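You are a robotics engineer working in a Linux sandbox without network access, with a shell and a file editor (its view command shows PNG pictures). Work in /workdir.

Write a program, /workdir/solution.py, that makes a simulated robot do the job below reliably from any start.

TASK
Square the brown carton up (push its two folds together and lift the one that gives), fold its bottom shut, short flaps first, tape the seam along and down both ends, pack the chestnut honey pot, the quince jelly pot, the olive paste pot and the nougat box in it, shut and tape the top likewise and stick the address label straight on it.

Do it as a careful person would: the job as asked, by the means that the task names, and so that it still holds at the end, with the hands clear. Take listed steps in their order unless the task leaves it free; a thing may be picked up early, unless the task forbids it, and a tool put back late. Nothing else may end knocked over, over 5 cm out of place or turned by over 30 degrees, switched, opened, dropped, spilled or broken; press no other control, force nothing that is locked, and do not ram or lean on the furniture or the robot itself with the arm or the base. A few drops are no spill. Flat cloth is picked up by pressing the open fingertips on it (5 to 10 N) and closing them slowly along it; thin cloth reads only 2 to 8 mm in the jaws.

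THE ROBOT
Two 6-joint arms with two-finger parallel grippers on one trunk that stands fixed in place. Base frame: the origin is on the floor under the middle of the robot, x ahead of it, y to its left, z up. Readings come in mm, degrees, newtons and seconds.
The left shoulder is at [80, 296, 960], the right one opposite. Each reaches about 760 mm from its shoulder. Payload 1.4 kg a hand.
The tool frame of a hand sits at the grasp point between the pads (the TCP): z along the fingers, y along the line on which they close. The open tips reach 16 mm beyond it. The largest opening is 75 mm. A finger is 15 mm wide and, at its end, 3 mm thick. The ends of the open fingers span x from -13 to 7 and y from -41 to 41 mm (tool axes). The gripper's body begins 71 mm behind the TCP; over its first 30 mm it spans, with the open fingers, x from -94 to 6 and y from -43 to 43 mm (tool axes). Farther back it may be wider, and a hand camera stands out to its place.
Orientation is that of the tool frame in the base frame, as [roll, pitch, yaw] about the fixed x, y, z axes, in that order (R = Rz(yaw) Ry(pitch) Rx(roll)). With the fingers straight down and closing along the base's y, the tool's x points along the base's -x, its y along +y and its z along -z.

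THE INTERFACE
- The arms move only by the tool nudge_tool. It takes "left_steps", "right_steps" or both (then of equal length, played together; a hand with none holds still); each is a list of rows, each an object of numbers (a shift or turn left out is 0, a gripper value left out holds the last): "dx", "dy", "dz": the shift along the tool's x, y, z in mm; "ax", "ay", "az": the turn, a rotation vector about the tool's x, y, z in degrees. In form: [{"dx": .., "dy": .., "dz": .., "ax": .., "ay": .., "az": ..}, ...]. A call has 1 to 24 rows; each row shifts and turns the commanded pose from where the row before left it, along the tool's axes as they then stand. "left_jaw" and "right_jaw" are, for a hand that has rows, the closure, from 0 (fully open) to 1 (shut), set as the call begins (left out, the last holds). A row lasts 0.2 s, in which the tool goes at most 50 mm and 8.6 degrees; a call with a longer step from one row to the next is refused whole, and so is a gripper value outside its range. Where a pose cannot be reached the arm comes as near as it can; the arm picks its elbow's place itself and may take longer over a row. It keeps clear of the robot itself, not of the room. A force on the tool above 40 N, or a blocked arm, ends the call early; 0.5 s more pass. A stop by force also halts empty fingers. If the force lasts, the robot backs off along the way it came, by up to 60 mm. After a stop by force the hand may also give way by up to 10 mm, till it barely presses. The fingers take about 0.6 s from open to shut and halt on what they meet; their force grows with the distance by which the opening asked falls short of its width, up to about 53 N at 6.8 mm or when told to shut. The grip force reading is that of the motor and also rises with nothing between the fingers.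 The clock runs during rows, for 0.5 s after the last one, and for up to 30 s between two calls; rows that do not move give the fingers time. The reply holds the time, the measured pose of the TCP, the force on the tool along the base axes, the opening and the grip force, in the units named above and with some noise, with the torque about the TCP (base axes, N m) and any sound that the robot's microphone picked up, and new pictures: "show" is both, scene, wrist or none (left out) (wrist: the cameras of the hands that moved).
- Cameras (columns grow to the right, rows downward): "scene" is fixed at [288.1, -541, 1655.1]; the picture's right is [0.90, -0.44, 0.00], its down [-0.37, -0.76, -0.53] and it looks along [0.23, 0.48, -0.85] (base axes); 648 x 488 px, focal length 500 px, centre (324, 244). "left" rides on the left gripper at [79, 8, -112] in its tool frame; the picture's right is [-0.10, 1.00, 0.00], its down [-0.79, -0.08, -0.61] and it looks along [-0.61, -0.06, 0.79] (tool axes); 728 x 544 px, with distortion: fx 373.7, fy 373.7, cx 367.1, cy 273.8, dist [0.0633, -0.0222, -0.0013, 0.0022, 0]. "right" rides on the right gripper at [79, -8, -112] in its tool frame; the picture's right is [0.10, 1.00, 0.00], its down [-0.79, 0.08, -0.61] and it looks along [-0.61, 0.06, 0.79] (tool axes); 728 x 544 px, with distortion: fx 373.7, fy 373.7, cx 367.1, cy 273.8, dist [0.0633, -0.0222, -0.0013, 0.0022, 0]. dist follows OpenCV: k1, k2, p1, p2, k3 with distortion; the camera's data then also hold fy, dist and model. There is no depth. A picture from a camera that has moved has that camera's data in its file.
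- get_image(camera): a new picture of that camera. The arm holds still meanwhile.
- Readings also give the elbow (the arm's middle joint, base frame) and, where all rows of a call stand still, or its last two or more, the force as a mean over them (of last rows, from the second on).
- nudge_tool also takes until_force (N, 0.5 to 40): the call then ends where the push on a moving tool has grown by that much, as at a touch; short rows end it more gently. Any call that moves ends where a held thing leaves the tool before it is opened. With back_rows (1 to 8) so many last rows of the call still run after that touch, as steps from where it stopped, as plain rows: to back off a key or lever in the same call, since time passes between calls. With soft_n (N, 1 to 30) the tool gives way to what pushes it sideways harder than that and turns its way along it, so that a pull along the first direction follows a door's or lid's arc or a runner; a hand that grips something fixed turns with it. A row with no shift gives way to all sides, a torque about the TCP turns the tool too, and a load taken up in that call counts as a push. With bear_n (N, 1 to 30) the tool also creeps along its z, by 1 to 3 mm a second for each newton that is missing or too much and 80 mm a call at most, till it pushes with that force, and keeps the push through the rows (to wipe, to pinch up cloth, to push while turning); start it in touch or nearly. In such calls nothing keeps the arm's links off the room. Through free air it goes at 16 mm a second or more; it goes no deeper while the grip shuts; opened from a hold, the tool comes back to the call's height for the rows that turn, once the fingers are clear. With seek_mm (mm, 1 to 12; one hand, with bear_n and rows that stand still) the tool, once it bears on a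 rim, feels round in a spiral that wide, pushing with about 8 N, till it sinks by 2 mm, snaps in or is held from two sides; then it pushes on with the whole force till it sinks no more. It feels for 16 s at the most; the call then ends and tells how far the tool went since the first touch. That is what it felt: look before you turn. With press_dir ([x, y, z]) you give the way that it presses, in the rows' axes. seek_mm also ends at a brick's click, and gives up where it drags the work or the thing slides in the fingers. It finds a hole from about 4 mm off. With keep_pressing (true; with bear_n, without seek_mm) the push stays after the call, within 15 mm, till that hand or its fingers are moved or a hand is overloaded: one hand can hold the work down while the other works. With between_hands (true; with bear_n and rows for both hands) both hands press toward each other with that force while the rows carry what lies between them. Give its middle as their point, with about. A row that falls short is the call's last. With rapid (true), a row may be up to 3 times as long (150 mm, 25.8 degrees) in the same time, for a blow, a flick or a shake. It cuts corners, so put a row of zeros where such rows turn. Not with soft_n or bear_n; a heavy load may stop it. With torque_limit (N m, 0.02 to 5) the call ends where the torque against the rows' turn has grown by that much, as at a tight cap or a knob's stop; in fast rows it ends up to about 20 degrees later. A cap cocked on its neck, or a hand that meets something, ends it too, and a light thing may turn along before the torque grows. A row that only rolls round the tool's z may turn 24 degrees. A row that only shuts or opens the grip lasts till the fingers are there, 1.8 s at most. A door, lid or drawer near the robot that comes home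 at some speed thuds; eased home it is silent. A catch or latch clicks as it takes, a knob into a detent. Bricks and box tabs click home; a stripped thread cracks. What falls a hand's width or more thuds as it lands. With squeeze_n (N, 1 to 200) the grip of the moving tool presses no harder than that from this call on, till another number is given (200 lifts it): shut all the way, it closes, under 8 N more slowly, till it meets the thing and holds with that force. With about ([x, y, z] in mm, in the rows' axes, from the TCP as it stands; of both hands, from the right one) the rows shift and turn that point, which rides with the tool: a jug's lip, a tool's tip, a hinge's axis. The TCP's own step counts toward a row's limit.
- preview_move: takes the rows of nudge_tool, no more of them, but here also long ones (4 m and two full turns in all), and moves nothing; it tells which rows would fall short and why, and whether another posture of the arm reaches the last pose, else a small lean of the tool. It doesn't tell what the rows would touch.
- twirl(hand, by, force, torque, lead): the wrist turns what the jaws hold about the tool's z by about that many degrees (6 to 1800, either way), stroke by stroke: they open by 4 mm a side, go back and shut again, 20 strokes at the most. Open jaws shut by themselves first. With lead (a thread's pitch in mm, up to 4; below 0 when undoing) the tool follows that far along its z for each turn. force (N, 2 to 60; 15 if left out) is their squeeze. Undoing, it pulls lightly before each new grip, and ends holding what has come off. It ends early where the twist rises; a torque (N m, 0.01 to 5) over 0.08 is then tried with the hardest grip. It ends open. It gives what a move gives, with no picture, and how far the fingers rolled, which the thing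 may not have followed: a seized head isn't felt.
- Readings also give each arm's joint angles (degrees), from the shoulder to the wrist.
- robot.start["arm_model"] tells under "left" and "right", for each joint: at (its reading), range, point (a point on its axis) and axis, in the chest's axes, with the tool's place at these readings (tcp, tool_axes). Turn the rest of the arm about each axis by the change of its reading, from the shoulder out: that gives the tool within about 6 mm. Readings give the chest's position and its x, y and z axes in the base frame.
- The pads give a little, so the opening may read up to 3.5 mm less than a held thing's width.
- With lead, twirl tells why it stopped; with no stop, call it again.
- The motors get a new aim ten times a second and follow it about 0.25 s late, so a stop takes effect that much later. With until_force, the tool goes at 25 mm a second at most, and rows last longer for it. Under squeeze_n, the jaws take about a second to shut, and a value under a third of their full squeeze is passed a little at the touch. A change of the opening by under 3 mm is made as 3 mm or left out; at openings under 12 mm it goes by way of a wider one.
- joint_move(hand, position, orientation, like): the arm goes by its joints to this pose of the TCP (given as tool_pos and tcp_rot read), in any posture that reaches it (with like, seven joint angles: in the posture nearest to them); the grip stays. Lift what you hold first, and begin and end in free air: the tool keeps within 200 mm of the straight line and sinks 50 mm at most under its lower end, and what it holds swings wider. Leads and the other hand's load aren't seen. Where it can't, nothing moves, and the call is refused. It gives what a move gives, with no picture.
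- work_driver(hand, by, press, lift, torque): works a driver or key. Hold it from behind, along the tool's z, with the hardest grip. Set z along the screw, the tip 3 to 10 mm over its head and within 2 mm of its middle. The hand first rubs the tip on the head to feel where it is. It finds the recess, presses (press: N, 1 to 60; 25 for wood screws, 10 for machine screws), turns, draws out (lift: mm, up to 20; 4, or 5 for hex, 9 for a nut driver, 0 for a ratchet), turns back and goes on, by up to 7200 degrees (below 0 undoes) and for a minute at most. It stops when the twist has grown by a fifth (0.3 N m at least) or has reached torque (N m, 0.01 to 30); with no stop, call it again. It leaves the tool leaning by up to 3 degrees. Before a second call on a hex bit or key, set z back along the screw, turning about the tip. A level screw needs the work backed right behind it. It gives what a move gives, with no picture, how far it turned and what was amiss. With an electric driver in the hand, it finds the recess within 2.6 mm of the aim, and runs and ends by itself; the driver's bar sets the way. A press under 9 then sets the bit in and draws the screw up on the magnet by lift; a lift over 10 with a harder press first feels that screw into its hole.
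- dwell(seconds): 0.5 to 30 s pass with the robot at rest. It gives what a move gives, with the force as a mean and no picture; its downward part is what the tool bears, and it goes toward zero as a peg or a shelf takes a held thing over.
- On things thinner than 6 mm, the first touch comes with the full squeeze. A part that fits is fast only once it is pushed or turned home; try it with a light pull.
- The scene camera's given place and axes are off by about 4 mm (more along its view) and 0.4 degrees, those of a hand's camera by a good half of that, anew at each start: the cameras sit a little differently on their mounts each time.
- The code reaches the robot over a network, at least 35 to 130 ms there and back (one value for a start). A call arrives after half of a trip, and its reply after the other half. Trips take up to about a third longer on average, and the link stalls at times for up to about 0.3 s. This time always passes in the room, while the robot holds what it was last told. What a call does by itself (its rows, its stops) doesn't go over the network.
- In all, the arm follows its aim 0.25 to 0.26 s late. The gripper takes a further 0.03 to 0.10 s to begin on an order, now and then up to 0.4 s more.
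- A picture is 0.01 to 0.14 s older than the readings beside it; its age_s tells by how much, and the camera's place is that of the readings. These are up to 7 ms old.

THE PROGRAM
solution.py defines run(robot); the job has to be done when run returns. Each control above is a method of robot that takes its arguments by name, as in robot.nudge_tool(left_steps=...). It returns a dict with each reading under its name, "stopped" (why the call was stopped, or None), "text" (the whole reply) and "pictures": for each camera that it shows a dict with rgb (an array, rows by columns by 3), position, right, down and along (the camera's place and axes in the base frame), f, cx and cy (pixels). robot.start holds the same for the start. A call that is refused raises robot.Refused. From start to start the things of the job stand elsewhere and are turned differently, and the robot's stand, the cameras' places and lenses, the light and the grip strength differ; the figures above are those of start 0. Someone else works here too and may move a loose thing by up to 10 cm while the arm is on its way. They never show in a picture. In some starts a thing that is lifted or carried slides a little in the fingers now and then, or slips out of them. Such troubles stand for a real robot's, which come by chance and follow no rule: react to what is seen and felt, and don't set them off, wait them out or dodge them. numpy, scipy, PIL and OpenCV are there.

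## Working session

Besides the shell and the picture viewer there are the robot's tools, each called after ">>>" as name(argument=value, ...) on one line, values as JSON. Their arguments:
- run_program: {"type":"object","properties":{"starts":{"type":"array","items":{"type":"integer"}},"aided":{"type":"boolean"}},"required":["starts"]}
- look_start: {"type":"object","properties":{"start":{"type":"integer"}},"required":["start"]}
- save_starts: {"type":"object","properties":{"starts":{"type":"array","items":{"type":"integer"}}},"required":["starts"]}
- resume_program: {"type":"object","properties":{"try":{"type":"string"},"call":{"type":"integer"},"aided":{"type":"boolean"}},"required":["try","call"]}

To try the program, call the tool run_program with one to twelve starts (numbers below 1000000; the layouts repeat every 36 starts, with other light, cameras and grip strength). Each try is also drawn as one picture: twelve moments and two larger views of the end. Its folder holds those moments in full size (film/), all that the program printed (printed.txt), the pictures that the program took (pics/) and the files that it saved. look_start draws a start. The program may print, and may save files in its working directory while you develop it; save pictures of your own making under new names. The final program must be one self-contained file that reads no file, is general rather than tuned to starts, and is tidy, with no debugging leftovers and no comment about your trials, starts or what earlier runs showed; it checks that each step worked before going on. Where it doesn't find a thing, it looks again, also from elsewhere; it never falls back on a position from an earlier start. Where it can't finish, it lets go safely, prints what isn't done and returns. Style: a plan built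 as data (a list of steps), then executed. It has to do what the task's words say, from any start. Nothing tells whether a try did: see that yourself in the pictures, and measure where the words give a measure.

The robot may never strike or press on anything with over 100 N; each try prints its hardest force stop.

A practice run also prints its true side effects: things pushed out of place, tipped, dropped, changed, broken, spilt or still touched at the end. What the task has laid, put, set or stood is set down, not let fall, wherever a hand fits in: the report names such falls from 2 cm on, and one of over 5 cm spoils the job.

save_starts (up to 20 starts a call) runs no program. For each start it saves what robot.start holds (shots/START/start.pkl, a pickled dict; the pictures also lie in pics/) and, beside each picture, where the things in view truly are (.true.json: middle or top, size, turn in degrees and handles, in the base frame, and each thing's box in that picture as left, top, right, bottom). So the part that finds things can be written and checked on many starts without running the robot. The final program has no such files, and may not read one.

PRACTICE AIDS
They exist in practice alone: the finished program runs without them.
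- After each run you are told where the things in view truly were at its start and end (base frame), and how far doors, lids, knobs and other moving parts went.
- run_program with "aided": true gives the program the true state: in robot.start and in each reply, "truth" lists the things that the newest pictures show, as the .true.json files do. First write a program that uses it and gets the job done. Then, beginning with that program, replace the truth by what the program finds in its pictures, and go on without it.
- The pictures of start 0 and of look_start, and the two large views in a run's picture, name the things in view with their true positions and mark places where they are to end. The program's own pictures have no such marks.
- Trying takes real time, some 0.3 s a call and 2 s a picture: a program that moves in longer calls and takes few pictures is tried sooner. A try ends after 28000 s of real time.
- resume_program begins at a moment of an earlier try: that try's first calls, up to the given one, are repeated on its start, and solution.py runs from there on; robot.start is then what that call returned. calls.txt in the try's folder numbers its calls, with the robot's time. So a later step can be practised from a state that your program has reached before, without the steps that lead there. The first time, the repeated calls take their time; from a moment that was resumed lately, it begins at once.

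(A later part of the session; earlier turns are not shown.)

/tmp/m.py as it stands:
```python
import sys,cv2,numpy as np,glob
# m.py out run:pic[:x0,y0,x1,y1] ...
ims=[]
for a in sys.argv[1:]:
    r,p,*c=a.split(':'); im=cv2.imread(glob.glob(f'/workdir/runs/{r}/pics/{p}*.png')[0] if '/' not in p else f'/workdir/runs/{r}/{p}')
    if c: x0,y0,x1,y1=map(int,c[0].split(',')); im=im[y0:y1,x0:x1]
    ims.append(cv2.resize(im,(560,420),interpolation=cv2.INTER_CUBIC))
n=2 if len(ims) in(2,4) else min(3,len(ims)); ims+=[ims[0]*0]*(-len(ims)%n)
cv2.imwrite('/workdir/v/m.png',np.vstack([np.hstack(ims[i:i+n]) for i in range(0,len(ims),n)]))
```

```bash
cd /workdir && cat src/f_square.py; ls runs/093_start118/pics | tail -20; grep -n "finger" runs/093_start118/printed.txt | head -20
```

```text
    # ---- squaring up

    def low_ways(self, carton, heading, tilts, swings, points, width, count=2500):
        """Ways for the rear finger's end through points in the flat carton's axes; and their cost.

        The hand points down and along a heading. High above the table it may come to point a little otherwise.
        """
        random, points = self.rig.random, np.array(points, float)
        share = np.maximum(points[:, 2] - 65, 0) / 85
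        tilt = random.uniform(*tilts[::2], (count, 1)) + share * random.uniform(0, 30, (count, 1))
        swing = random.uniform(*swings, (count, 1)) + share * random.uniform(-25, 25, (count, 1))
        flip = random.choice([-1, 1], (count, 1, 1))
        rotation = axes(spin(2, swing) @ heading * sin(tilt)[..., None] - cos(tilt)[..., None] * Z, y=flip * heading)
        ways = by_tip(place(flat_pose(*carton.spot), points), rotation, vec(-1, 0, 15) - (3 + width / 2) * flip * Y)
        return ways, np.abs(tilt[:, 0] - tilts[1]) + 20 * np.abs(swing).max(1) / np.abs(swings).max()

    def hook_way(self, carton, skip=()):
        """How one left finger gets under the edge of the upper layer's long flap and bends it up."""
        bending = [(-48.5 - FLAP * cos(angle), 2 + FLAP * sin(angle)) for angle in (0, 8, 20, 34, 49, 64)]
        points = [(x, -122, z) for x, z in [(-160, 40), (-141, 8), (-136, 0), *bending, (-140, 56)]]
        ways, cost = self.low_ways(carton, carton.ahead, (25, 38, 45), (-20, 20), points, HOOKING)
        return ways[self.rig.choose(LEFT, ways[:, [0, 1, -2]], cost, ['carton', 'other', *skip], HOOKING, [])]

    def pin_way(self, carton, skip=()):
        """How the left fingertips get under that flap onto the lower layer."""
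        points = [(x, -80, z) for x, z in [(-152, 35), (-142, 12), (-114, 10), (-113, 1)]]
        ways, cost = self.low_ways(carton, carton.ahead, (25, 35, 42), (-25, 25), points, 0)
        sweep = block((-111, 130), (-270, 180), (75, 190), flat_pose(*carton.spot))
        return ways[self.rig.choose(LEFT, ways[:, :-1], cost, ['carton', 'other', *skip], 0, [sweep])]

    def push_way(self, carton, pin, skip=()):
        """How one right finger gets under the right fold, takes it up and over, and lets it come back."""
        def arc(angle, off=0):
            radius = WIDTH - min(angle, 90) / 12
            return -LENGTH / 2 - 1 - radius * cos(angle) - 5 * sin(angle) - off, radius * sin(angle)
        there = [(-295, 40), (-281, 8), (-275, 0), *map(arc, (0, 6, 16, 30, 45, 60, 75, 90, 108))]
        points = [(-92, y, z) for y, z in there + [arc(85), arc(65, 15), arc(60, 60)]]
        ways, cost = self.low_ways(carton, carton.left, (25, 45, 55), (-50, 35), points, HOOKING)
        return ways[self.rig.choose(RIGHT, ways[:, [0, 1, 7, 11, -1]], cost, ['carton', *skip], HOOKING, [],
                                    other=self.rig[LEFT].reach(pin[-1])[0], apart=18)]

    def lead_finger(self, hand, way, pushes):
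        """Leads the tip of the lower finger along a way, with a push at each frame but the first. Tells what it missed."""
        rig, missed = self.rig, []
        rig.travel(hand, way[0], jaws={hand: HOOKING}, margin=15)
        rig.guide(hand, TIP - np.sign(way[0, 2, 1]) * (HOOKING / 2 + TIP_HALF[1]) * Y)
        for share in (0.2, 0.6):
            rig.glide({hand: partway(*way[:2], share)})
        for target, push in zip(way[1:], pushes):
            missed.append(rig.glide({hand: target}, {hand: push})[hand][:3])
            HOOK(self, 'finger', hand, missed[-1])
        return np.array(missed)

    def slides(self):
        """The flat carton at moments on ways to where it has room to be squared up, the best way first."""
        carton, random, count = self.carton, self.rig.random, 3000
        middle, frame = carton.frame[:3, 3] * (1, 1, 0), flat_pose(*carton.spot)
        wish = vec(max(460, self.front + 135), -140, 0)
        shifts = wish - middle + random.normal(0, (25, 55, 0), (count, 3))
        turns = wrap(random.normal(-15, 9, count) - carton.spot[2])
        shifts[0], turns[0] = 0, 0
        shares, lead = np.linspace(0, 1, 7), random.choice([0.3, 1, 3], (count, 1))
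        moves = pose(middle + shifts[:, None] * np.minimum(shares * np.maximum(lead, 1), 1)[..., None],
                     spin(2, turns[:, None] * np.minimum(shares / np.minimum(lead, 1), 1))) @ pose(-middle)

        def corners(x, y, some):
            return block(x, y, (0, 0), frame).corners()[::2] @ np.swapaxes(some[..., :3, :3], -1, -2) + some[..., None, :3, 3]
        tight = self.room_around(corners((-131, 131), (-274, 114), moves), (12, 0, 12, 12))
        ends = corners((-131, 131), (-300, 150), moves[:, -1])
        pin, push, wrist = (moves[:, -1] @ frame @ (x, y, 0, 1) for x, y in ((-135, -80), (-92, -285), (-220, -122)))
        cost = (0.15 * norm(middle + shifts - wish) + 25 * (turns != 0)
                + 10 * (tight - tight[:, :1]).max(1) + self.room_around(ends, (0, 0, 15, 15))
                + 2 * np.maximum([self.front - pin[:, 0], 265 - push[:, 0], 215 - wrist[:, 0],
                                  norm(wrist[:, :2] - shoulder_axis(LEFT)[:2]) - 535], 0).sum(0))
        self.cost = np.sort(cost)[0]
        return [[carton.moved(move) for move in moves[k]] for k in np.argsort(cost)[np.arange(15) ** 2]]

    def plan_squaring(self):
        def tried(path):
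            self.hook_way(path[-1], GOODS)
            self.push_way(path[-1], self.pin_way(path[-1], GOODS), GOODS)
            self.upending(squared(path[-1]), ['other', *GOODS])
            self.passing = []
            return path
        return first_possible(tried, self.slides())

    def slide(self, path):
        """Both hands' fingertips draw the flat carton over the table."""
        rig, ways, other, count = self.rig, {}, None, 2000
        for hand, span in ((LEFT, (-45, 90)), (RIGHT, (-255, -160))):
            rotation, lean = self.leaning(count)
            spots = rig.random.uniform((-40, span[0], 11), (40, span[1], 11), (count, 3))
            way = np.stack([touching(place(flat_pose(*state.spot), spots), Z, rotation) for state in path[:1] + path], 1)
            way[:, 0] = shifted(way[:, 0], 45 * Z)
            ways[hand] = self.pick(hand, path[:1] + path, (way, lean), 0, ['other'] * (other is None), other)
            other = rig[hand].reach(ways[hand])[0]
        for hand, way in ways.items():
            rig.travel(hand, way[0], jaws={hand: 0}, margin=15)
            rig.guide(hand, TIP)
        for k, force in [(1, 0), *((k, 7) for k in range(1, len(path) + 1)), (-1, 0)]:
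            rig.glide({hand: way[k] for hand, way in ways.items()}, dict.fromkeys(HANDS, -force * Z), step=8)
        rig.glide({hand: shifted(way[-1], 50 * Z) for hand, way in ways.items()}, step=12)
        self.keep(path[-1])

    def find_flat_carton(self, hand):
        """Looks at the flat carton anew. Tells how far it lay from where it was thought to be."""
        rig, was = self.rig, self.carton
        views = [rig.picture('scene')]
        for sight in (-Z, vec(.5, 0, -1), vec(0, .5 * SIDE[hand], -1)):
            views += filter(None, [rig.look(hand, place(was.frame, (-60 * SIDE[hand], 0, -40)), sight, 320)])
            for guess in (was.spot, spot_flat_carton(views)):
                if guess is not None:
                    if cos(guess[2] - was.spot[2]) < 0:
                        guess = half_turned(guess)
                    self.fit = Fit(flat_shape, guess, (15, 15, 5), views, 24, {'card': self.screens('carton', 'leaflet')})
                    if self.fit.quality > 0.6 and self.fit.matched > 40:
                        self.keep(was.changed(spot=self.fit.values, opened=FLAT))
                        return norm(self.carton.rim() - was.rim()).max()
        raise Trouble('the flat carton is not to be seen')

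    def lay_out(self):
        """Takes the goods out of the way and draws the flat carton to where both hands can work on it."""
        for _ in range(4):
            path = self.plan_squaring()
            stays = norm(path[-1].spot - path[0].spot) < 1
            print('slide', path[0].spot, path[-1].spot, round(self.cost))
            self.make_room([state.rim() for state in path]
                           + [block((-200, 131), (-300, 140), (0, 0), flat_pose(*path[-1].spot)).corners()])
            if self.find_flat_carton(LEFT) < 15:
                if stays:
                    return
                error = flat_pose(*self.carton.spot) @ inverse(flat_pose(*path[0].spot))
                self.rig.park(RIGHT)
                self.slide([state.moved(error) for state in path])
                if self.find_flat_carton(LEFT) < 20:
                    return

    def bare_lower_layer(self):
        """The left hand bends a flap of the upper layer up, while the right one keeps the carton from sliding."""
        rig, carton, count = self.rig, self.carton, 2000
        rig.park(RIGHT)
        way = self.hook_way(carton)
        rotation, lean = self.leaning(count)
        spots = place(flat_pose(*carton.spot), rig.random.uniform((0, -170, 11), (80, -90, 11), (count, 3)))
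        holds = np.stack([touching(spots + height * Z, Z, rotation) for height in (45, 0, 0, 0)], 1)
        hooking = rig.joints(LEFT, way[[0, 0, 2, -2]])
        hold = holds[rig.choose(RIGHT, holds, lean, ['carton'], 0, [], other=hooking, apart=14)][:2]
        rig.travel(LEFT, way[0], jaws={LEFT: HOOKING}, margin=15)
        rig.travel(RIGHT, hold[0], jaws={RIGHT: 0}, margin=15)
        self.press(RIGHT, hold, 10)
        pushes = [ahead * carton.ahead + up * Z for ahead, up in ((0, 0), (0, -1), (4, 0), (5, 5), (5, 5), (5, 4), (6, 3), (6, 2), (0, 0))]
        for _ in range(2):
            if (self.lead_finger(LEFT, way, pushes)[3:5] @ carton.ahead).mean() > -11:
                break
        self.keep(carton.folded(BOTTOM, {BACK: RAISED}))
        self.lift_off(RIGHT)
        rig.back_off(LEFT, 30)
        self.find_flat_carton(RIGHT)

    def square_up(self):
        """The left hand holds the lower layer fast while the right one pushes the folds together and lifts its own."""
        rig = self.rig
        if self.carton.opened > 35:
            return
        if self.find_flat_carton(LEFT) > 15 or self.troubled:
            self.lay_out()
        if self.carton.flaps[BOTTOM, BACK] > RAISED / 2:
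            self.bare_lower_layer()
        rig.park(RIGHT)
        pin, way = first_possible(lambda _: (pin := self.pin_way(self.carton), self.push_way(self.carton, pin)), range(4))
        rig.travel(LEFT, pin[0], jaws={LEFT: 0}, margin=10, hold=3)
        self.press(LEFT, pin[1:], 12)
        HOOK(self, 'pinned')
        left, self.passing = self.carton.left, [self.carton.changed(opened=angle) for angle in range(10, 70, 7)]
        self.lead_finger(RIGHT, way, [ahead * left + up * Z for ahead, up in (
            (0, -0.1), (0, -1), (6, 0), (8, 3), (8, 2), (8, 2), (8, 1), (6, 0), (4, 0), (4, 0), (4, 0))])
        HOOK(self, 'raised')
        self.keep(squared(self.carton))
        rig.robot.dwell(seconds=4)
        rig.glide({RIGHT: way[-3:]}, step=10)
        for target in pin[::-1]:
            rig.glide({LEFT: target})
        rig.park(LEFT)
        self.find_carton([RIGHT], 14, (3, 3, 8, 3), others=self.passing[:4:3])
        if self.carton.opened < 35:
            self.keep(self.carton.folded(BOTTOM, {BACK: RAISED * (self.carton.opened > 8)}))
            raise Trouble('the carton has stayed flat')

    def upending(self, carton, skip=()):
        """How the right hand stands the tube on its top flaps by the raised flap, and bends that straight again.

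        Also tells how the tube then stands.
        """
        def tried(angle):
            goal = Carton((0, 0, yaw_of(-FAR) + angle), carton.opened + 14, 90, carton.flaps)
            goal = goal.moved(pose(np.r_[self.bench - goal.frame[:2, 3], 0]))
            states = [carton, carton, carton.changed(lift=60), goal.changed(lift=40),
                      *self.folding(BOTTOM, {BACK: 0}, {BACK: -8}, start=goal)[1:]]
            return self.pick(RIGHT, states, self.pinches(states, BOTTOM, BACK), 16, skip), states[-1]
        return first_possible(tried, (6, 15, -5))

    def stand_on_head(self):
        rig, carton = self.rig, self.carton
        if carton.tipped:
            return
        way, standing = self.upending(carton)
        self.pinch(RIGHT, way)
        rig.move({RIGHT: way[2]}, step=10)
        rig[RIGHT].carry('carton', carton.balls(way[1]))
        rig.travel(RIGHT, way[3], step=22, twist=6, margin=15)
        rig.move({RIGHT: way[4]}, step=6)
        rig[RIGHT].carry()
        self.keep(standing)
        rig.move({RIGHT: way[5:]}, step=7, twist=3.5)
        self.let_go(RIGHT, 30)
        self.find_carton([RIGHT], shear=8, flaps=(3, 3, 8, 3))

    def push_past_square(self, angle, share):
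        """The right hand holds its end of the standing tube; the left one pushes the opposite fold on toward it.

        The end walls turn by a share of the angle's change, the long walls by the rest.
        """
        rig, carton, (left, right, _, near) = self.rig, self.carton, self.sides()

        def at(opened, middle):
            sheared = carton.changed(opened=opened).folded(BOTTOM, {right: 0})
            return sheared.placed(middle, left, spin(2, share * (opened - 90)) @ SEAM)
        moves, far = table_moves(np.r_[self.bench, 0], 110, 10)
        tight = self.room_around(at(angle, self.bench).rim() + moves[:, None, :3, 3], (25, 25, 30, 25))
        middle = self.bench + moves[np.argmin(far + 5 * tight), :2, 3]
        stages = np.linspace(np.r_[carton.opened, carton.frame[:2, 3]], np.r_[angle, middle], 6)[1:]
        states = [carton] * 2 + [at(stage[0], stage[1:]) for stage in stages] + [at(88, self.bench)]
        holding = self.pick(RIGHT, states, self.pinches(states, BOTTOM, right), 16, ['other'])
        pushing = self.pick(LEFT, states, self.clasps(states, near, (-85, 0, 25)), other=rig.joints(RIGHT, holding))
        self.pinch(RIGHT, holding)
        rig.travel(LEFT, pushing[0], jaws={LEFT: 0}, margin=15)
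        rig.move({LEFT: pushing[1:-1], RIGHT: holding[1:-1]}, step=7, twist=3.5, hold=20)
        HOOK(self, 'past')
        rig.move({LEFT: pushing[-1], RIGHT: holding[-1]}, step=7, twist=3.5)
        self.keep(states[-1])
        self.let_go(RIGHT, 30)
        self.find_carton([RIGHT], shear=8, flaps=4)
        rig.park(LEFT)

    def set_square(self):
        for angle in (138, 150, 155):
            if self.carton.opened < 78:
                self.bring_to(self.bench, 130)
                first_possible(lambda how: self.push_past_square(*how),
                               [(angle - less, share) for less in (0, 15) for share in (0.4, 0.6, 0.2)])
        if abs(self.carton.opened - 90) > 16:
            raise Trouble('the tube does not stay square')
259_right.json
259_right.png
261_scene.json
261_scene.png
262_right.json
262_right.png
264_scene.json
264_scene.png
265_right.json
265_right.png
267_scene.json
267_scene.png
268_right.json
268_right.png
269_scene.json
269_scene.png
270_left.json
270_left.png
271_right.json
271_right.png
2:3 square the carton up: SystemError() @attempt/square_up/lead_finger/hook 95s cpu2
```

```bash
cd /workdir && cat src/c_rig.py
```

```text
# ---------------------------------------------------------------- the robot

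ARM_SPREAD = vec(.7, .7, .7, 2, 2, 2.5, 8, 5, 4, .3, .3, 2.5, 2, 3.5, .25, .25, .25)
SCENE_SPREAD = vec(3, 3, 4, .3, .3, .3)
MAY_TOUCH = np.repeat([24, 24, 14, 8, 3, 3, 0, 0, 0, 0], 2)


class Arm:
    """What is known of one arm. Its errors: joint zeros, shift and tilt of its base, shift and turn of its camera."""

    def __init__(self, hand, start):
        self.hand, self.taken_at, self.aim_known = hand, None, False
        self.carry()
        self.note(start)
        self.aim = self.read
        self.given_mount = inverse(self.read) @ camera_frame(start['pictures'][hand])
        self.calibrate(np.zeros(len(ARM_SPREAD)))

    def carry(self, name=None, load=np.zeros((0, 4))):
        """Notes what rides with the tool, and balls that cover it in the tool's axes."""
        self.carried, self.load = name, load

    def unpack(self, errors):
        shoulder = shoulder_axis(self.hand)
        base = pose(shoulder + errors[6:9], turn([errors[9], errors[10] - 0.85, 0])) @ pose(-shoulder)
        return errors[:6], base, nudged(self.given_mount, errors[11:])

    def calibrate(self, errors):
        self.errors = errors
        self.offset, self.base, self.mount = self.unpack(errors)

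    def note(self, reply):
        rotation = Rotation.from_euler('xyz', reply[self.hand + '_tcp_rot'], degrees=True).as_matrix()
        self.read = pose(reply[self.hand + '_tool_pos'], rotation)
        self.width, self.force = reply[self.hand + '_width'], np.array(reply[self.hand + '_wrist_force'])

    def angles(self, read):
        """True joint angles at a tool frame as the robot reads it."""
        q = solve(self.hand, read)[0] + self.offset
        return q + sag(q)

    def reading(self, q):
        return forward(self.hand, q - sag(q - sag(q)) - self.offset)

    def forward(self, q):
        return self.base @ forward(self.hand, q)

    def camera(self, q_read, errors):
        offset, base, mount = self.unpack(errors)
        return base @ forward(self.hand, q_read + offset + sag(q_read + offset)) @ mount

    @property
    def q(self):
        return self.angles(self.read)

    @property
    def q_goal(self):
        return self.angles(self.aim)

    @property
    def tool(self):
        return self.forward(self.q)

    @property
    def goal(self):
        return self.forward(self.q_goal)

    @property
    def lag(self):
        return self.goal[:3, 3] - self.tool[:3, 3]

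    def balls(self, q=None, width=None):
        riding = [body_balls(self.hand), self.load, finger_balls(self.width if width is None else width)]
        middles, radii = arm_balls(self.hand, self.q if q is None else q, np.vstack(riding))
        return place(self.base, middles), radii

    def reach(self, frames):
        """True joint angles for tool frames, and the room that the joints have left."""
        q, room = solve(self.hand, inverse(self.base) @ frames)
        return q, np.minimum(room, np.minimum(q - self.offset - LIMITS[:, 0], LIMITS[:, 1] - q + self.offset).min(-1))


def row_between(a, b):
    step = inverse(a) @ b
    numbers = np.r_[step[:3, 3], turn_of(step[:3, :3])]
    return {key: round(float(n), 4) for key, n in zip(('dx', 'dy', 'dz', 'ax', 'ay', 'az'), numbers)}


class Rig:
    """Moves the arms, takes pictures and keeps the blocks that stand for the things around."""

    def __init__(self, robot):
        self.robot, self.random = robot, np.random.default_rng(0)
        self.arms = {hand: Arm(hand, robot.start) for hand in HANDS}
        self.casts = {name: colour_cast(picture['rgb']) for name, picture in robot.start['pictures'].items()}
        self.scene_error = np.zeros(6)
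        self.things, self.heard, self.leeway = {}, [], 0.0

    def __getitem__(self, hand):
        return self.arms[hand]

    # ---- seeing

    def picture(self, camera):
        view = View(camera, self.robot.get_image(camera=camera)['pictures'][camera], self.casts[camera])
        if camera in HANDS:
            arm = self[camera]
            view.q = solve(camera, view.read @ inverse(arm.given_mount))[0]
            view.hidden |= view.outline(own_hand_parts(arm.width), arm.mount, grow=8)
        view.frame = self.camera_pose(view)
        for hand in HANDS:
            if hand != camera:
                view.hide_balls(*self[hand].balls())
        view.hidden |= view.outline([box.corners() for box in TRUNK[:1]], grow=2) * (view.frame[0, 3] < 400)
        return view

    def camera_pose(self, view, errors=None):
        """A camera's true frame, given the errors of the left arm, the right arm and the scene camera."""
        errors = np.r_[self[LEFT].errors, self[RIGHT].errors, self.scene_error] if errors is None else errors
        if view.q is None:
            return nudged(view.read, errors[-6:])
        return self[view.camera].camera(view.q, errors[:-6].reshape(2, -1)[HANDS.index(view.camera)])

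    # ---- keeping clear

    @contextmanager
    def keeping_free(self, room):
        """For a while, ways keep out of this room too."""
        self.things['free'] = room
        try:
            yield
        finally:
            del self.things['free']

    def clearance(self, hand, q, skip=(), width=None, work=None, other=None, apart=8.0):
        """Least distance from an arm at q (..., 6) to the things, the table, the trunk and the other arm.

        work: blocks that the fingertips may touch; then they may touch the table too.
        """
        middles, radii = self[hand].balls(q, width)
        gap = middles[..., 2] - TABLE
        if work is not None:
            for box in work:
                gap = np.minimum(gap, box.distance(middles))
            gap[..., -len(MAY_TOUCH):] += MAY_TOUCH
        for name, boxes in [('trunk', TRUNK), *self.things.items()]:
            if name not in (*skip, self[LEFT].carried, self[RIGHT].carried):
                for box in boxes:
                    gap = np.minimum(gap, box.distance(middles))
        if 'other' not in skip:
            theirs, their_radii = self[LEFT if hand == RIGHT else RIGHT].balls(other)
            square = ((middles ** 2).sum(-1)[..., None] + (theirs ** 2).sum(-1)[..., None, :]
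                      - 2 * middles @ np.swapaxes(theirs, -1, -2))
            gap = np.minimum(gap, (np.sqrt(np.maximum(square, 0)) - their_radii).min(-1) - apart)
        for which in HANDS:
            base = norm(middles - shoulder_axis(which) + 20 * Z) - 73
            gap[..., UPPER.stop:] = np.minimum(gap, base)[..., UPPER.stop:]
        load = slice(-len(MAY_TOUCH) - len(self[hand].load), -len(MAY_TOUCH))
        for part, links in ((RIDING, UPPER), (load, LOWER)):
            own = norm(middles[..., part, None, :] - middles[..., None, links, :]) - radii[links]
            gap[..., part] = np.minimum(gap[..., part], own.min(-1))
        return (gap - radii).min(-1)

    def choose(self, hand, ways, cost, skip=(), width=None, work=None, margin=15.0, need=4.0, **others):
        """Of many ways (n, k, 4, 4) to do a thing, the cheapest that the hand can follow in the clear: its index."""
        q, room = self[hand].reach(ways)
        room = room.min(1)
        cost = cost + 3 * np.maximum(14 - room, 0) + 0.5 * np.maximum(np.abs(q[..., 4] - 90).max(1) - 50, 0)
        jumps = (np.abs(np.diff(q, axis=1)).max(-1) > 100) & (norm(np.diff(ways[..., :3, 3], axis=1)) < 80)
        order = np.argsort(cost)
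        order = order[((room > 5) & ~jumps.any(1))[order]][:1500]
        best, least = None, np.inf
        for part in np.array_split(order, len(order) // 30 + 1):
            if not len(part) or cost[part[0]] > least:
                break
            gap = self.clearance(hand, q[part], skip, width, work, **others).min(1)
            total = np.where(gap < need - self.leeway, np.inf, cost[part] + 3 * np.maximum(margin - gap, 0))
            if total.min() < least:
                best, least = part[total.argmin()], total.min()
                self.chosen = vec(room[best], gap[total.argmin()], least)
        if best is None:
            raise NoRoom(f'the {hand} hand has no room at {ways[0, 0, :3, 3].round()}')
        return best

    def joint_line(self, hand, a, b, step, twist):
        """Joint angles along the line from a (left out) to b, so close that each is one row's way."""
        frames = forward(hand, np.linspace(a, b, 9))
        shift = norm(np.diff(frames[:, :3, 3], axis=0)).max()
        angle = norm(turn_of(np.swapaxes(frames[:-1, :3, :3], 1, 2) @ frames[1:, :3, :3])).max()
        return np.linspace(a, b, max(1, int(np.ceil(8 * max(shift / step, angle / twist)))) + 1)[1:]

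    def route(self, hand, goal, margin=22.0, skip=(), tries=250):
        """Joint angles of waypoints on a clear way to the goal; None if no way is found."""
        arm = self[hand]
        ends = np.array([arm.q_goal, goal])
        tight = np.minimum(self.clearance(hand, ends, skip) - 2, margin)

        def clear(a, b):
            line = self.joint_line(hand, a, b, 15, 5)
            away = np.abs(line[:, None] - ends).max(-1)
            need = np.minimum(margin, (tight + np.maximum(away - 2, 0) * 0.8).min(-1))
            return (self.clearance(hand, line, skip) >= need).all()

        def shortcut(points):
            kept = [0]
            while kept[-1] < len(points) - 1:
                kept.append(next(k for k in range(len(points) - 1, kept[-1], -1)
                                 if k == kept[-1] + 1 or clear(points[kept[-1]], points[k])))
            return [points[k] for k in kept[1:]]
        if clear(*ends):
            return [goal]
        trees = [[[end]] for end in ends]
        for attempt in range(tries):
            side = attempt % 2
            branch = trees[side][self.random.integers(len(trees[side])) if attempt > 7 else 0]
            tool = arm.forward(branch[-1])
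            back = self.random.uniform(20, 130) * unit(Z * self.random.uniform(0, 2) - tool[:3, 2]
                                                       + self.random.normal(0, 0.6, 3) * (attempt > 1))
            point, room = arm.reach(shifted(tool, back))
            if room < 2 or attempt % 6 > 3:
                point = branch[-1] + self.random.uniform(0, 0.5) * (HOME - branch[-1]) + self.random.normal(0, 9, 6)
                point = np.clip(point, LIMITS[:, 0] + 8, LIMITS[:, 1] - 8)
            if clear(branch[-1], point):
                trees[side].append(branch + [point])
                for far in sorted(trees[1 - side], key=lambda b: norm(b[-1] - point))[:3]:
                    if clear(point, far[-1]):
                        halves = (trees[0][-1], far) if side == 0 else (far, trees[1][-1])
                        return shortcut(halves[0] + halves[1][::-1])
        return None

    # ---- moving

    def synchronise(self, hand):
        """Where the commanded pose is only guessed at, makes it known by asking for the pose where the hand is."""
        arm = self[hand]
        if not arm.aim_known:
            angles = Rotation.from_matrix(arm.read[:3, :3]).as_euler('xyz', degrees=True)
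            with suppress(self.robot.Refused):
                reply = self.robot.joint_move(hand=hand, position=arm.read[:3, 3].tolist(), orientation=angles.tolist(),
                                              like=np.insert(solve(hand, arm.read)[0], 2, 0).tolist())
                arm.aim, arm.aim_known = arm.read, True
                arm.note(reply)

    def play(self, rows, jaws=(), hold=0, **options):
        """Runs the arms through true joint angles, a row each."""
        for hand, width in dict(jaws).items():
            options[hand + '_jaw'], self[hand].taken_at = float(np.clip(1 - width / 75, 0, 1)), None
        self.send({hand: [self[hand].reading(q) for q in line] for hand, line in rows.items()}, hold, options)

    def send(self, aims, hold, options):
        """Commands tool frames. It goes on after a row that fell a little short, and after a loose thing left the fingers."""
        if any(aims.values()):
            aims = self.side_by_side(aims, {hand: self[hand].aim for hand in aims}, 48, 8.5)
        aims = {hand: [self[hand].aim, *frames] for hand, frames in aims.items()}
        aims = {hand: frames + frames[-1:] * hold for hand, frames in aims.items()}
        count = len(next(iter(aims.values()))) - 1
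        for first in range(0, count, 24):
            steps = {hand + '_steps': [row_between(a, b) for a, b in zip(frames[first:first + 24], frames[first + 1:])]
                     for hand, frames in aims.items()}
            reply = self.reply = self.robot.nudge_tool(**steps, **options)
            self.heard += re.findall(r'\w+', ' '.join(re.findall(r'heard:(.*)', reply['text'])))
            for arm in self.arms.values():
                arm.note(reply)
            for hand, frames in aims.items():
                self[hand].aim = frames[min(first + 24, count)]
            if reply['stopped'] or 'out of reach' in reply['text']:
                aims = {hand: aims.get(hand, [self[hand].aim] * (count + 1)) for hand in HANDS}
                slid = re.search(r'row (?P<row>\d+) \((?P<hand>\w+) hand.*left the tool', reply['stopped'] or '')
                short = re.search(r'(?P<hand>\w+) hand out of reach.*\(row (?P<row>\d+):.*short by (?P<by>\d+)', reply['text'])
                cause = slid if reply['stopped'] else short
                done = first + int(cause['row']) if cause else 0
                for hand, arm in self.arms.items():
                    arm.aim, arm.aim_known = aims[hand][done] if cause and not slid else arm.read, False
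                    self.synchronise(hand)
                if not cause or (self[slid['hand']].taken_at is not None if slid else int(short['by']) > 12):
                    raise Stopped(reply['stopped'] or 'an arm has fallen short')
                if not slid:
                    aims[short['hand']][done] = self[short['hand']].aim
                return self.send({hand: frames[done:] for hand, frames in aims.items()}, 0, options)

    def side_by_side(self, ways, starts, step, twist, least=1):
        """For each hand as many tool frames, a row apart, on straight lines through the frames of its way."""
        ways = {hand: [starts[hand]] + list(np.reshape(way, (-1, 4, 4))) for hand, way in ways.items()}
        frames = {hand: [] for hand in ways}
        for k in range(1, len(next(iter(ways.values())))):
            count = max(least * (k == 1), *(len(between(way[k - 1], way[k], step, twist)) for way in ways.values()))
            for hand, way in ways.items():
                change = change_between(way[k - 1], way[k])
                frames[hand] += [nudged(way[k - 1], change * n / count) for n in range(1, count + 1)]
        return {hand: np.array(line) for hand, line in frames.items()}

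    def joints(self, hand, frames):
        q, room = self[hand].reach(frames)
        if room.min() < 0:
            raise Trouble(f'the {hand} hand does not reach {frames[room.argmin()][:3, 3].round()}')
        return q

    def move(self, ways, step=20.0, twist=6.0, **options):
        """Moves hands in straight lines through tool frames, side by side; each hand has as many."""
        frames = self.side_by_side(ways, {hand: self[hand].goal for hand in ways}, step, twist)
        self.play({hand: self.joints(hand, line) for hand, line in frames.items()}, **options)

    def shift(self, hand, by, **options):
        self.move({hand: shifted(self[hand].goal, by)}, **options)

    def back_off(self, hand, distance):
        """Draws a hand back along its fingers, as far as it reaches."""
        frames = self[hand].goal @ pose(np.outer(np.linspace(0, -distance, 12), Z))
        self.move({hand: frames[np.cumprod(self[hand].reach(frames[1:])[1] > 0).sum()]})

    def grip(self, hand, width, hold=3, **options):
        self.play({hand: []}, jaws={hand: width}, hold=hold, **options)

    def travel(self, hand, target, step=36.0, twist=8.0, margin=22.0, skip=(), **options):
        """Takes a hand to a tool frame or to joint angles, around what is in the way; slowly where it passes close."""
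        arm = self[hand]
        self.synchronise(hand)
        goal, room = (target, 0) if np.ndim(target) == 1 else arm.reach(target)
        if room < 0:
            raise Trouble(f'the {hand} hand does not reach {target[:3, 3].round()}')
        points = self.route(hand, goal, margin, skip) or self.route(hand, goal, margin / 3, skip, 800)
        if points is None:
            raise Trouble(f'no clear way for the {hand} hand')
        rows = []
        for a, b in zip([arm.q_goal] + points, points):
            line = self.joint_line(hand, a, b, step / 3, twist / 3)
            rows += list(line[(self.clearance(hand, line, skip) < 22) | (np.arange(len(line))[::-1] % 3 == 0)])
        self.play({hand: rows}, **options)
        self.synchronise(hand)

    def settle(self, targets, within=1.5, rounds=2):
        """Takes out what is left between where the hands are and where they should be."""
        for _ in range(rounds):
            errors = {hand: change_between(self[hand].tool, target) for hand, target in targets.items()}
            if all(norm(e[:3]) < within and norm(e[3:]) < within / 2 for e in errors.values()):
                break
            limit = vec(8, 8, 8, 2.5, 2.5, 2.5)
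            self.move({hand: nudged(self[hand].goal, np.clip(0.8 * e, -limit, limit)) for hand, e in errors.items()})

    def guide(self, hand, point):
        """Begins to lead a point of the tool closely, from where it is now; see glide."""
        arm = self[hand]
        arm.point, arm.led, arm.bias, arm.slack, arm.push = point, arm.tool, arm.q_goal - arm.q, np.zeros(6), np.zeros(3)

    def glide(self, ways, forces=(), step=5.0, twist=3.0, **options):
        """Leads guided hands through tool frames, while they come to push with forces.

        The soft joints are led ahead by what the force and their friction take; what is still missed
        is learnt for the next stretch. Tells by how much each hand is off in the end.
        """
        forces = {hand: np.asarray(dict(forces).get(hand, 0 * Z), float) for hand in ways}
        rows, missed = {}, {}
        for hand, frames in self.side_by_side(ways, {hand: self[hand].led for hand in ways}, step, twist, 3).items():
            arm, line = self[hand], self.joints(hand, np.concatenate([[self[hand].led], frames]))
            rows[hand] = []
            for share, before, q in zip(np.linspace(0, 1, len(line))[1:], line, line[1:]):
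                arm.slack = np.clip(arm.slack + 2 * (q - before), -STICK, STICK)
                push = arm.push + (forces[hand] - arm.push) * share
                rows[hand].append(q + arm.bias + arm.slack + GIVE * (push @ rates(hand, q, arm.point)[:3]))
            arm.led, arm.push = frames[-1], forces[hand]
        self.play(rows, **options)
        for hand, force in forces.items():
            arm, weights = self[hand], vec(1, 1, 1, 3, 3, 3)
            missed[hand] = change_between(arm.tool @ pose(arm.point), arm.led @ pose(arm.point))
            free = missed[hand] - np.r_[force * (force @ missed[hand][:3]) / max(force @ force, 1e-6), 0, 0, 0]
            slopes = rates(hand, arm.q, arm.point) * weights[:, None]
            change = np.linalg.solve(slopes.T @ slopes + 0.5 * np.eye(6), slopes.T @ (free * weights))
            arm.bias = arm.bias + 0.7 * np.clip(change, -2.5, 2.5)
        return missed

    def feel(self, hand, frame, push, farthest=28.0, step=3.5):
        """Leads a guided hand on from a frame the way of a push, till it no longer follows. Tells how far it has got."""
        way, went = unit(push), []
        for depth in np.arange(0, farthest, step):
            went.append(depth - self.glide({hand: shifted(frame, depth * way)}, {hand: push})[hand][:3] @ way)
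            if len(went) > 2 and went[-1] - went[-3] < step and depth - went[-1] > 3:
                break
        print('   feel', np.array(went), self[hand].force @ way)
        return went[-1]

    def look(self, hand, target, direction=-Z, distance=350.0, roll=None, pixel=(367, 150), margin=30.0, firm=1.0):
        """A picture of the target from a clear place, as near as can be to the given line of sight."""
        arm, count = self[hand], 2500
        sight = unit(unit(direction) + self.random.normal(0, 1, (count, 3)) * self.random.uniform(0, 0.5, (count, 1)))
        far = distance * self.random.uniform(0.8, 1.3, count)
        own_sight = arm.mount[:3, :3] @ vec((pixel[0] - 367) / 374, (pixel[1] - 274) / 374, 1)
        rotation = axes(sight, self.random.normal(0, 1, (count, 3))) @ axes(own_sight, X).T
        q, room = arm.reach(pose(target - sight * far[:, None] - rotation @ arm.mount[:3, 3], rotation))
        cost = firm * np.degrees(np.arccos(np.clip(sight @ unit(direction), -1, 1))) + 40 * np.abs(np.log(far / distance))
        cost += 0.04 * np.abs(q - arm.q).sum(1) if roll is None else 0.3 * np.abs(q[:, 5] - roll)
        order = [k for k in np.argsort(cost) if room[k] > 6 and 25 < q[k, 4] < 155][:150]
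        free = [k for k, gap in zip(order, self.clearance(hand, q[order])) if gap > margin] if order else []
        for k in free[:4]:
            if self.route(hand, q[k], tries=60) is not None:
                self.travel(hand, q[k], hold=2)
                return self.picture(hand)
        return None

    def tour(self, hand, target, count):
        """Pictures of the target from postures that differ as much as can be."""
        arm, views = self[hand], []
        q = self.random.uniform([-60, -30, 20, -70, 35, -110], [100, 90, 165, 80, 145, 110], (120000, 6))
        camera = arm.forward(q) @ arm.mount
        seen = np.einsum('nij,ni->nj', camera[:, :3, :3], target - camera[:, :3, 3])
        across, down = (seen[:, :2] / np.maximum(seen[:, 2:], 1)).T
        steep = camera[:, 2, 3] - target[2] > 0.6 * norm(seen)
        q = q[steep & (seen[:, 2] > 220) & (norm(seen) < 520) & (np.abs(across) < 0.3) & (np.abs(down + 0.27) < 0.15)]
        q = q[self.clearance(hand, q) > 28]
        picked = list(q[:1])
        while 0 < len(picked) < min(count, len(q)):
            picked.append(q[norm((q[:, None] - picked) * vec(1, 1.3, 1.3, 1, .8, .5)).min(1).argmax()])
        while picked:
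            goal = picked.pop(int(norm(picked - arm.q).argmin()))
            if self.route(hand, goal, tries=60) is not None:
                self.travel(hand, goal, hold=2)
                views.append(self.picture(hand))
        return views

    def park(self, hand, **options):
        self.travel(hand, HOME, **options)


HOME = vec(-25, -15, 110, 72, 90, 0)
```

```bash
cd /workdir && ls runs/093_start118/pics | grep png | tail -19 | tr '\n' ' '; python /tmp/m.py 093_start118:252_scene:150,130,450,355 093_start118:255_scene:150,130,450,355 093_start118:258_scene:150,130,450,355 093_start118:261_scene:150,130,450,355 093_start118:264_scene:150,130,450,355 093_start118:267_scene:150,130,450,355; grep -n "finger" -A6 dev/runner.py | head -40
```

```text
246_scene.png 247_right.png 249_scene.png 250_right.png 252_scene.png 253_right.png 255_scene.png 256_right.png 258_scene.png 259_right.png 261_scene.png 262_right.png 264_scene.png 265_right.png 267_scene.png 268_right.png 269_scene.png 270_left.png 271_right.png 17:    if tag=='finger':
18-        h=a[0]; arm=job.rig[h]; F=flat_pose(*job.carton.spot); print('   ',h[0],'tip',place(inverse(F)@arm.tool,arm.point),'miss',a[1]@F[:3,:3],'F',arm.force@F[:3,:3])
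19-        if WATCH[0] and h==RIGHT:
20-            brief(job,'w',('scene',RIGHT)); WATCH[0]+=1
21-            if WATCH[0]>8: raise SystemError
22-    elif tag=='taped': pack_views(job,a[0],f'taped_{job.rig.robot.n}.pkl',frame=a[1])
23-    elif tag=='inhand':
```

View /workdir/v/m.png

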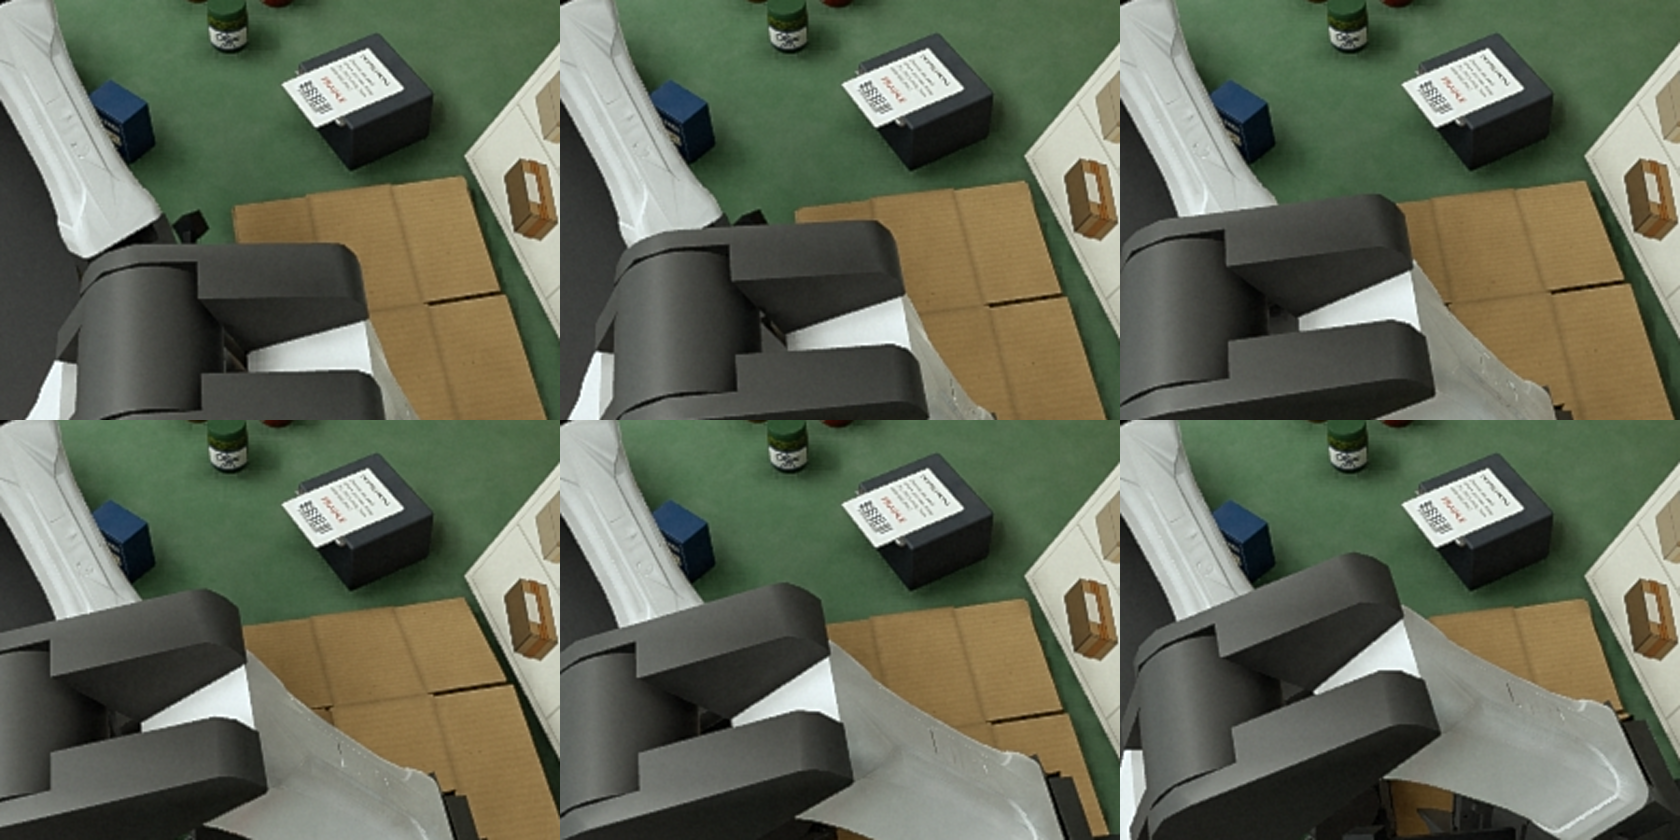

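```bash
cd /workdir && python /tmp/m.py 093_start118:250_right 093_start118:253_right 093_start118:256_right 093_start118:259_right 093_start118:262_right 093_start118:265_right; ls runs/093_start118/; grep "r tip" runs/093_start118/log.txt | head -12
```

```text
calls.txt
film
film.png
log.txt
pics
printed.txt
solution.py
    r tip [ -90.6 -276.5   15.4] miss [-2.4 -3.6 -5.8] F [ 2.4 -9.6 20.9]
    r tip [ -90.2 -270.4   10. ] miss [-2.7 -3.7 -8.4] F [  5.8 -15.6  31.2]
    r tip [ -83.1 -258.5   10.4] miss [ -9.9 -11.6  -8.8] F [  6.  -17.5  22.7]
    r tip [ -82.2 -257.5   18.7] miss [-10.8 -11.8  -0.4] F [ 6.1 -9.7  0.3]
    r tip [ -97.8 -255.1   46.6] miss [ 4.9 -8.9 -1.3] F [ 4.9 -5.2 -3.2]
    r tip [-111.6 -249.5   81.7] miss [18.7  0.4 -1.3] F [ 0.8 -9.4 -2.7]
    r tip [ -98.4 -207.9  123.3] miss [  5.7 -16.6 -11. ] F [-2.8  0.1  0.7]
    r tip [ -94.8 -181.2  137.4] miss [  2.4 -11.2  -1.2] F [-3.5 -0.7 -0.5]
```

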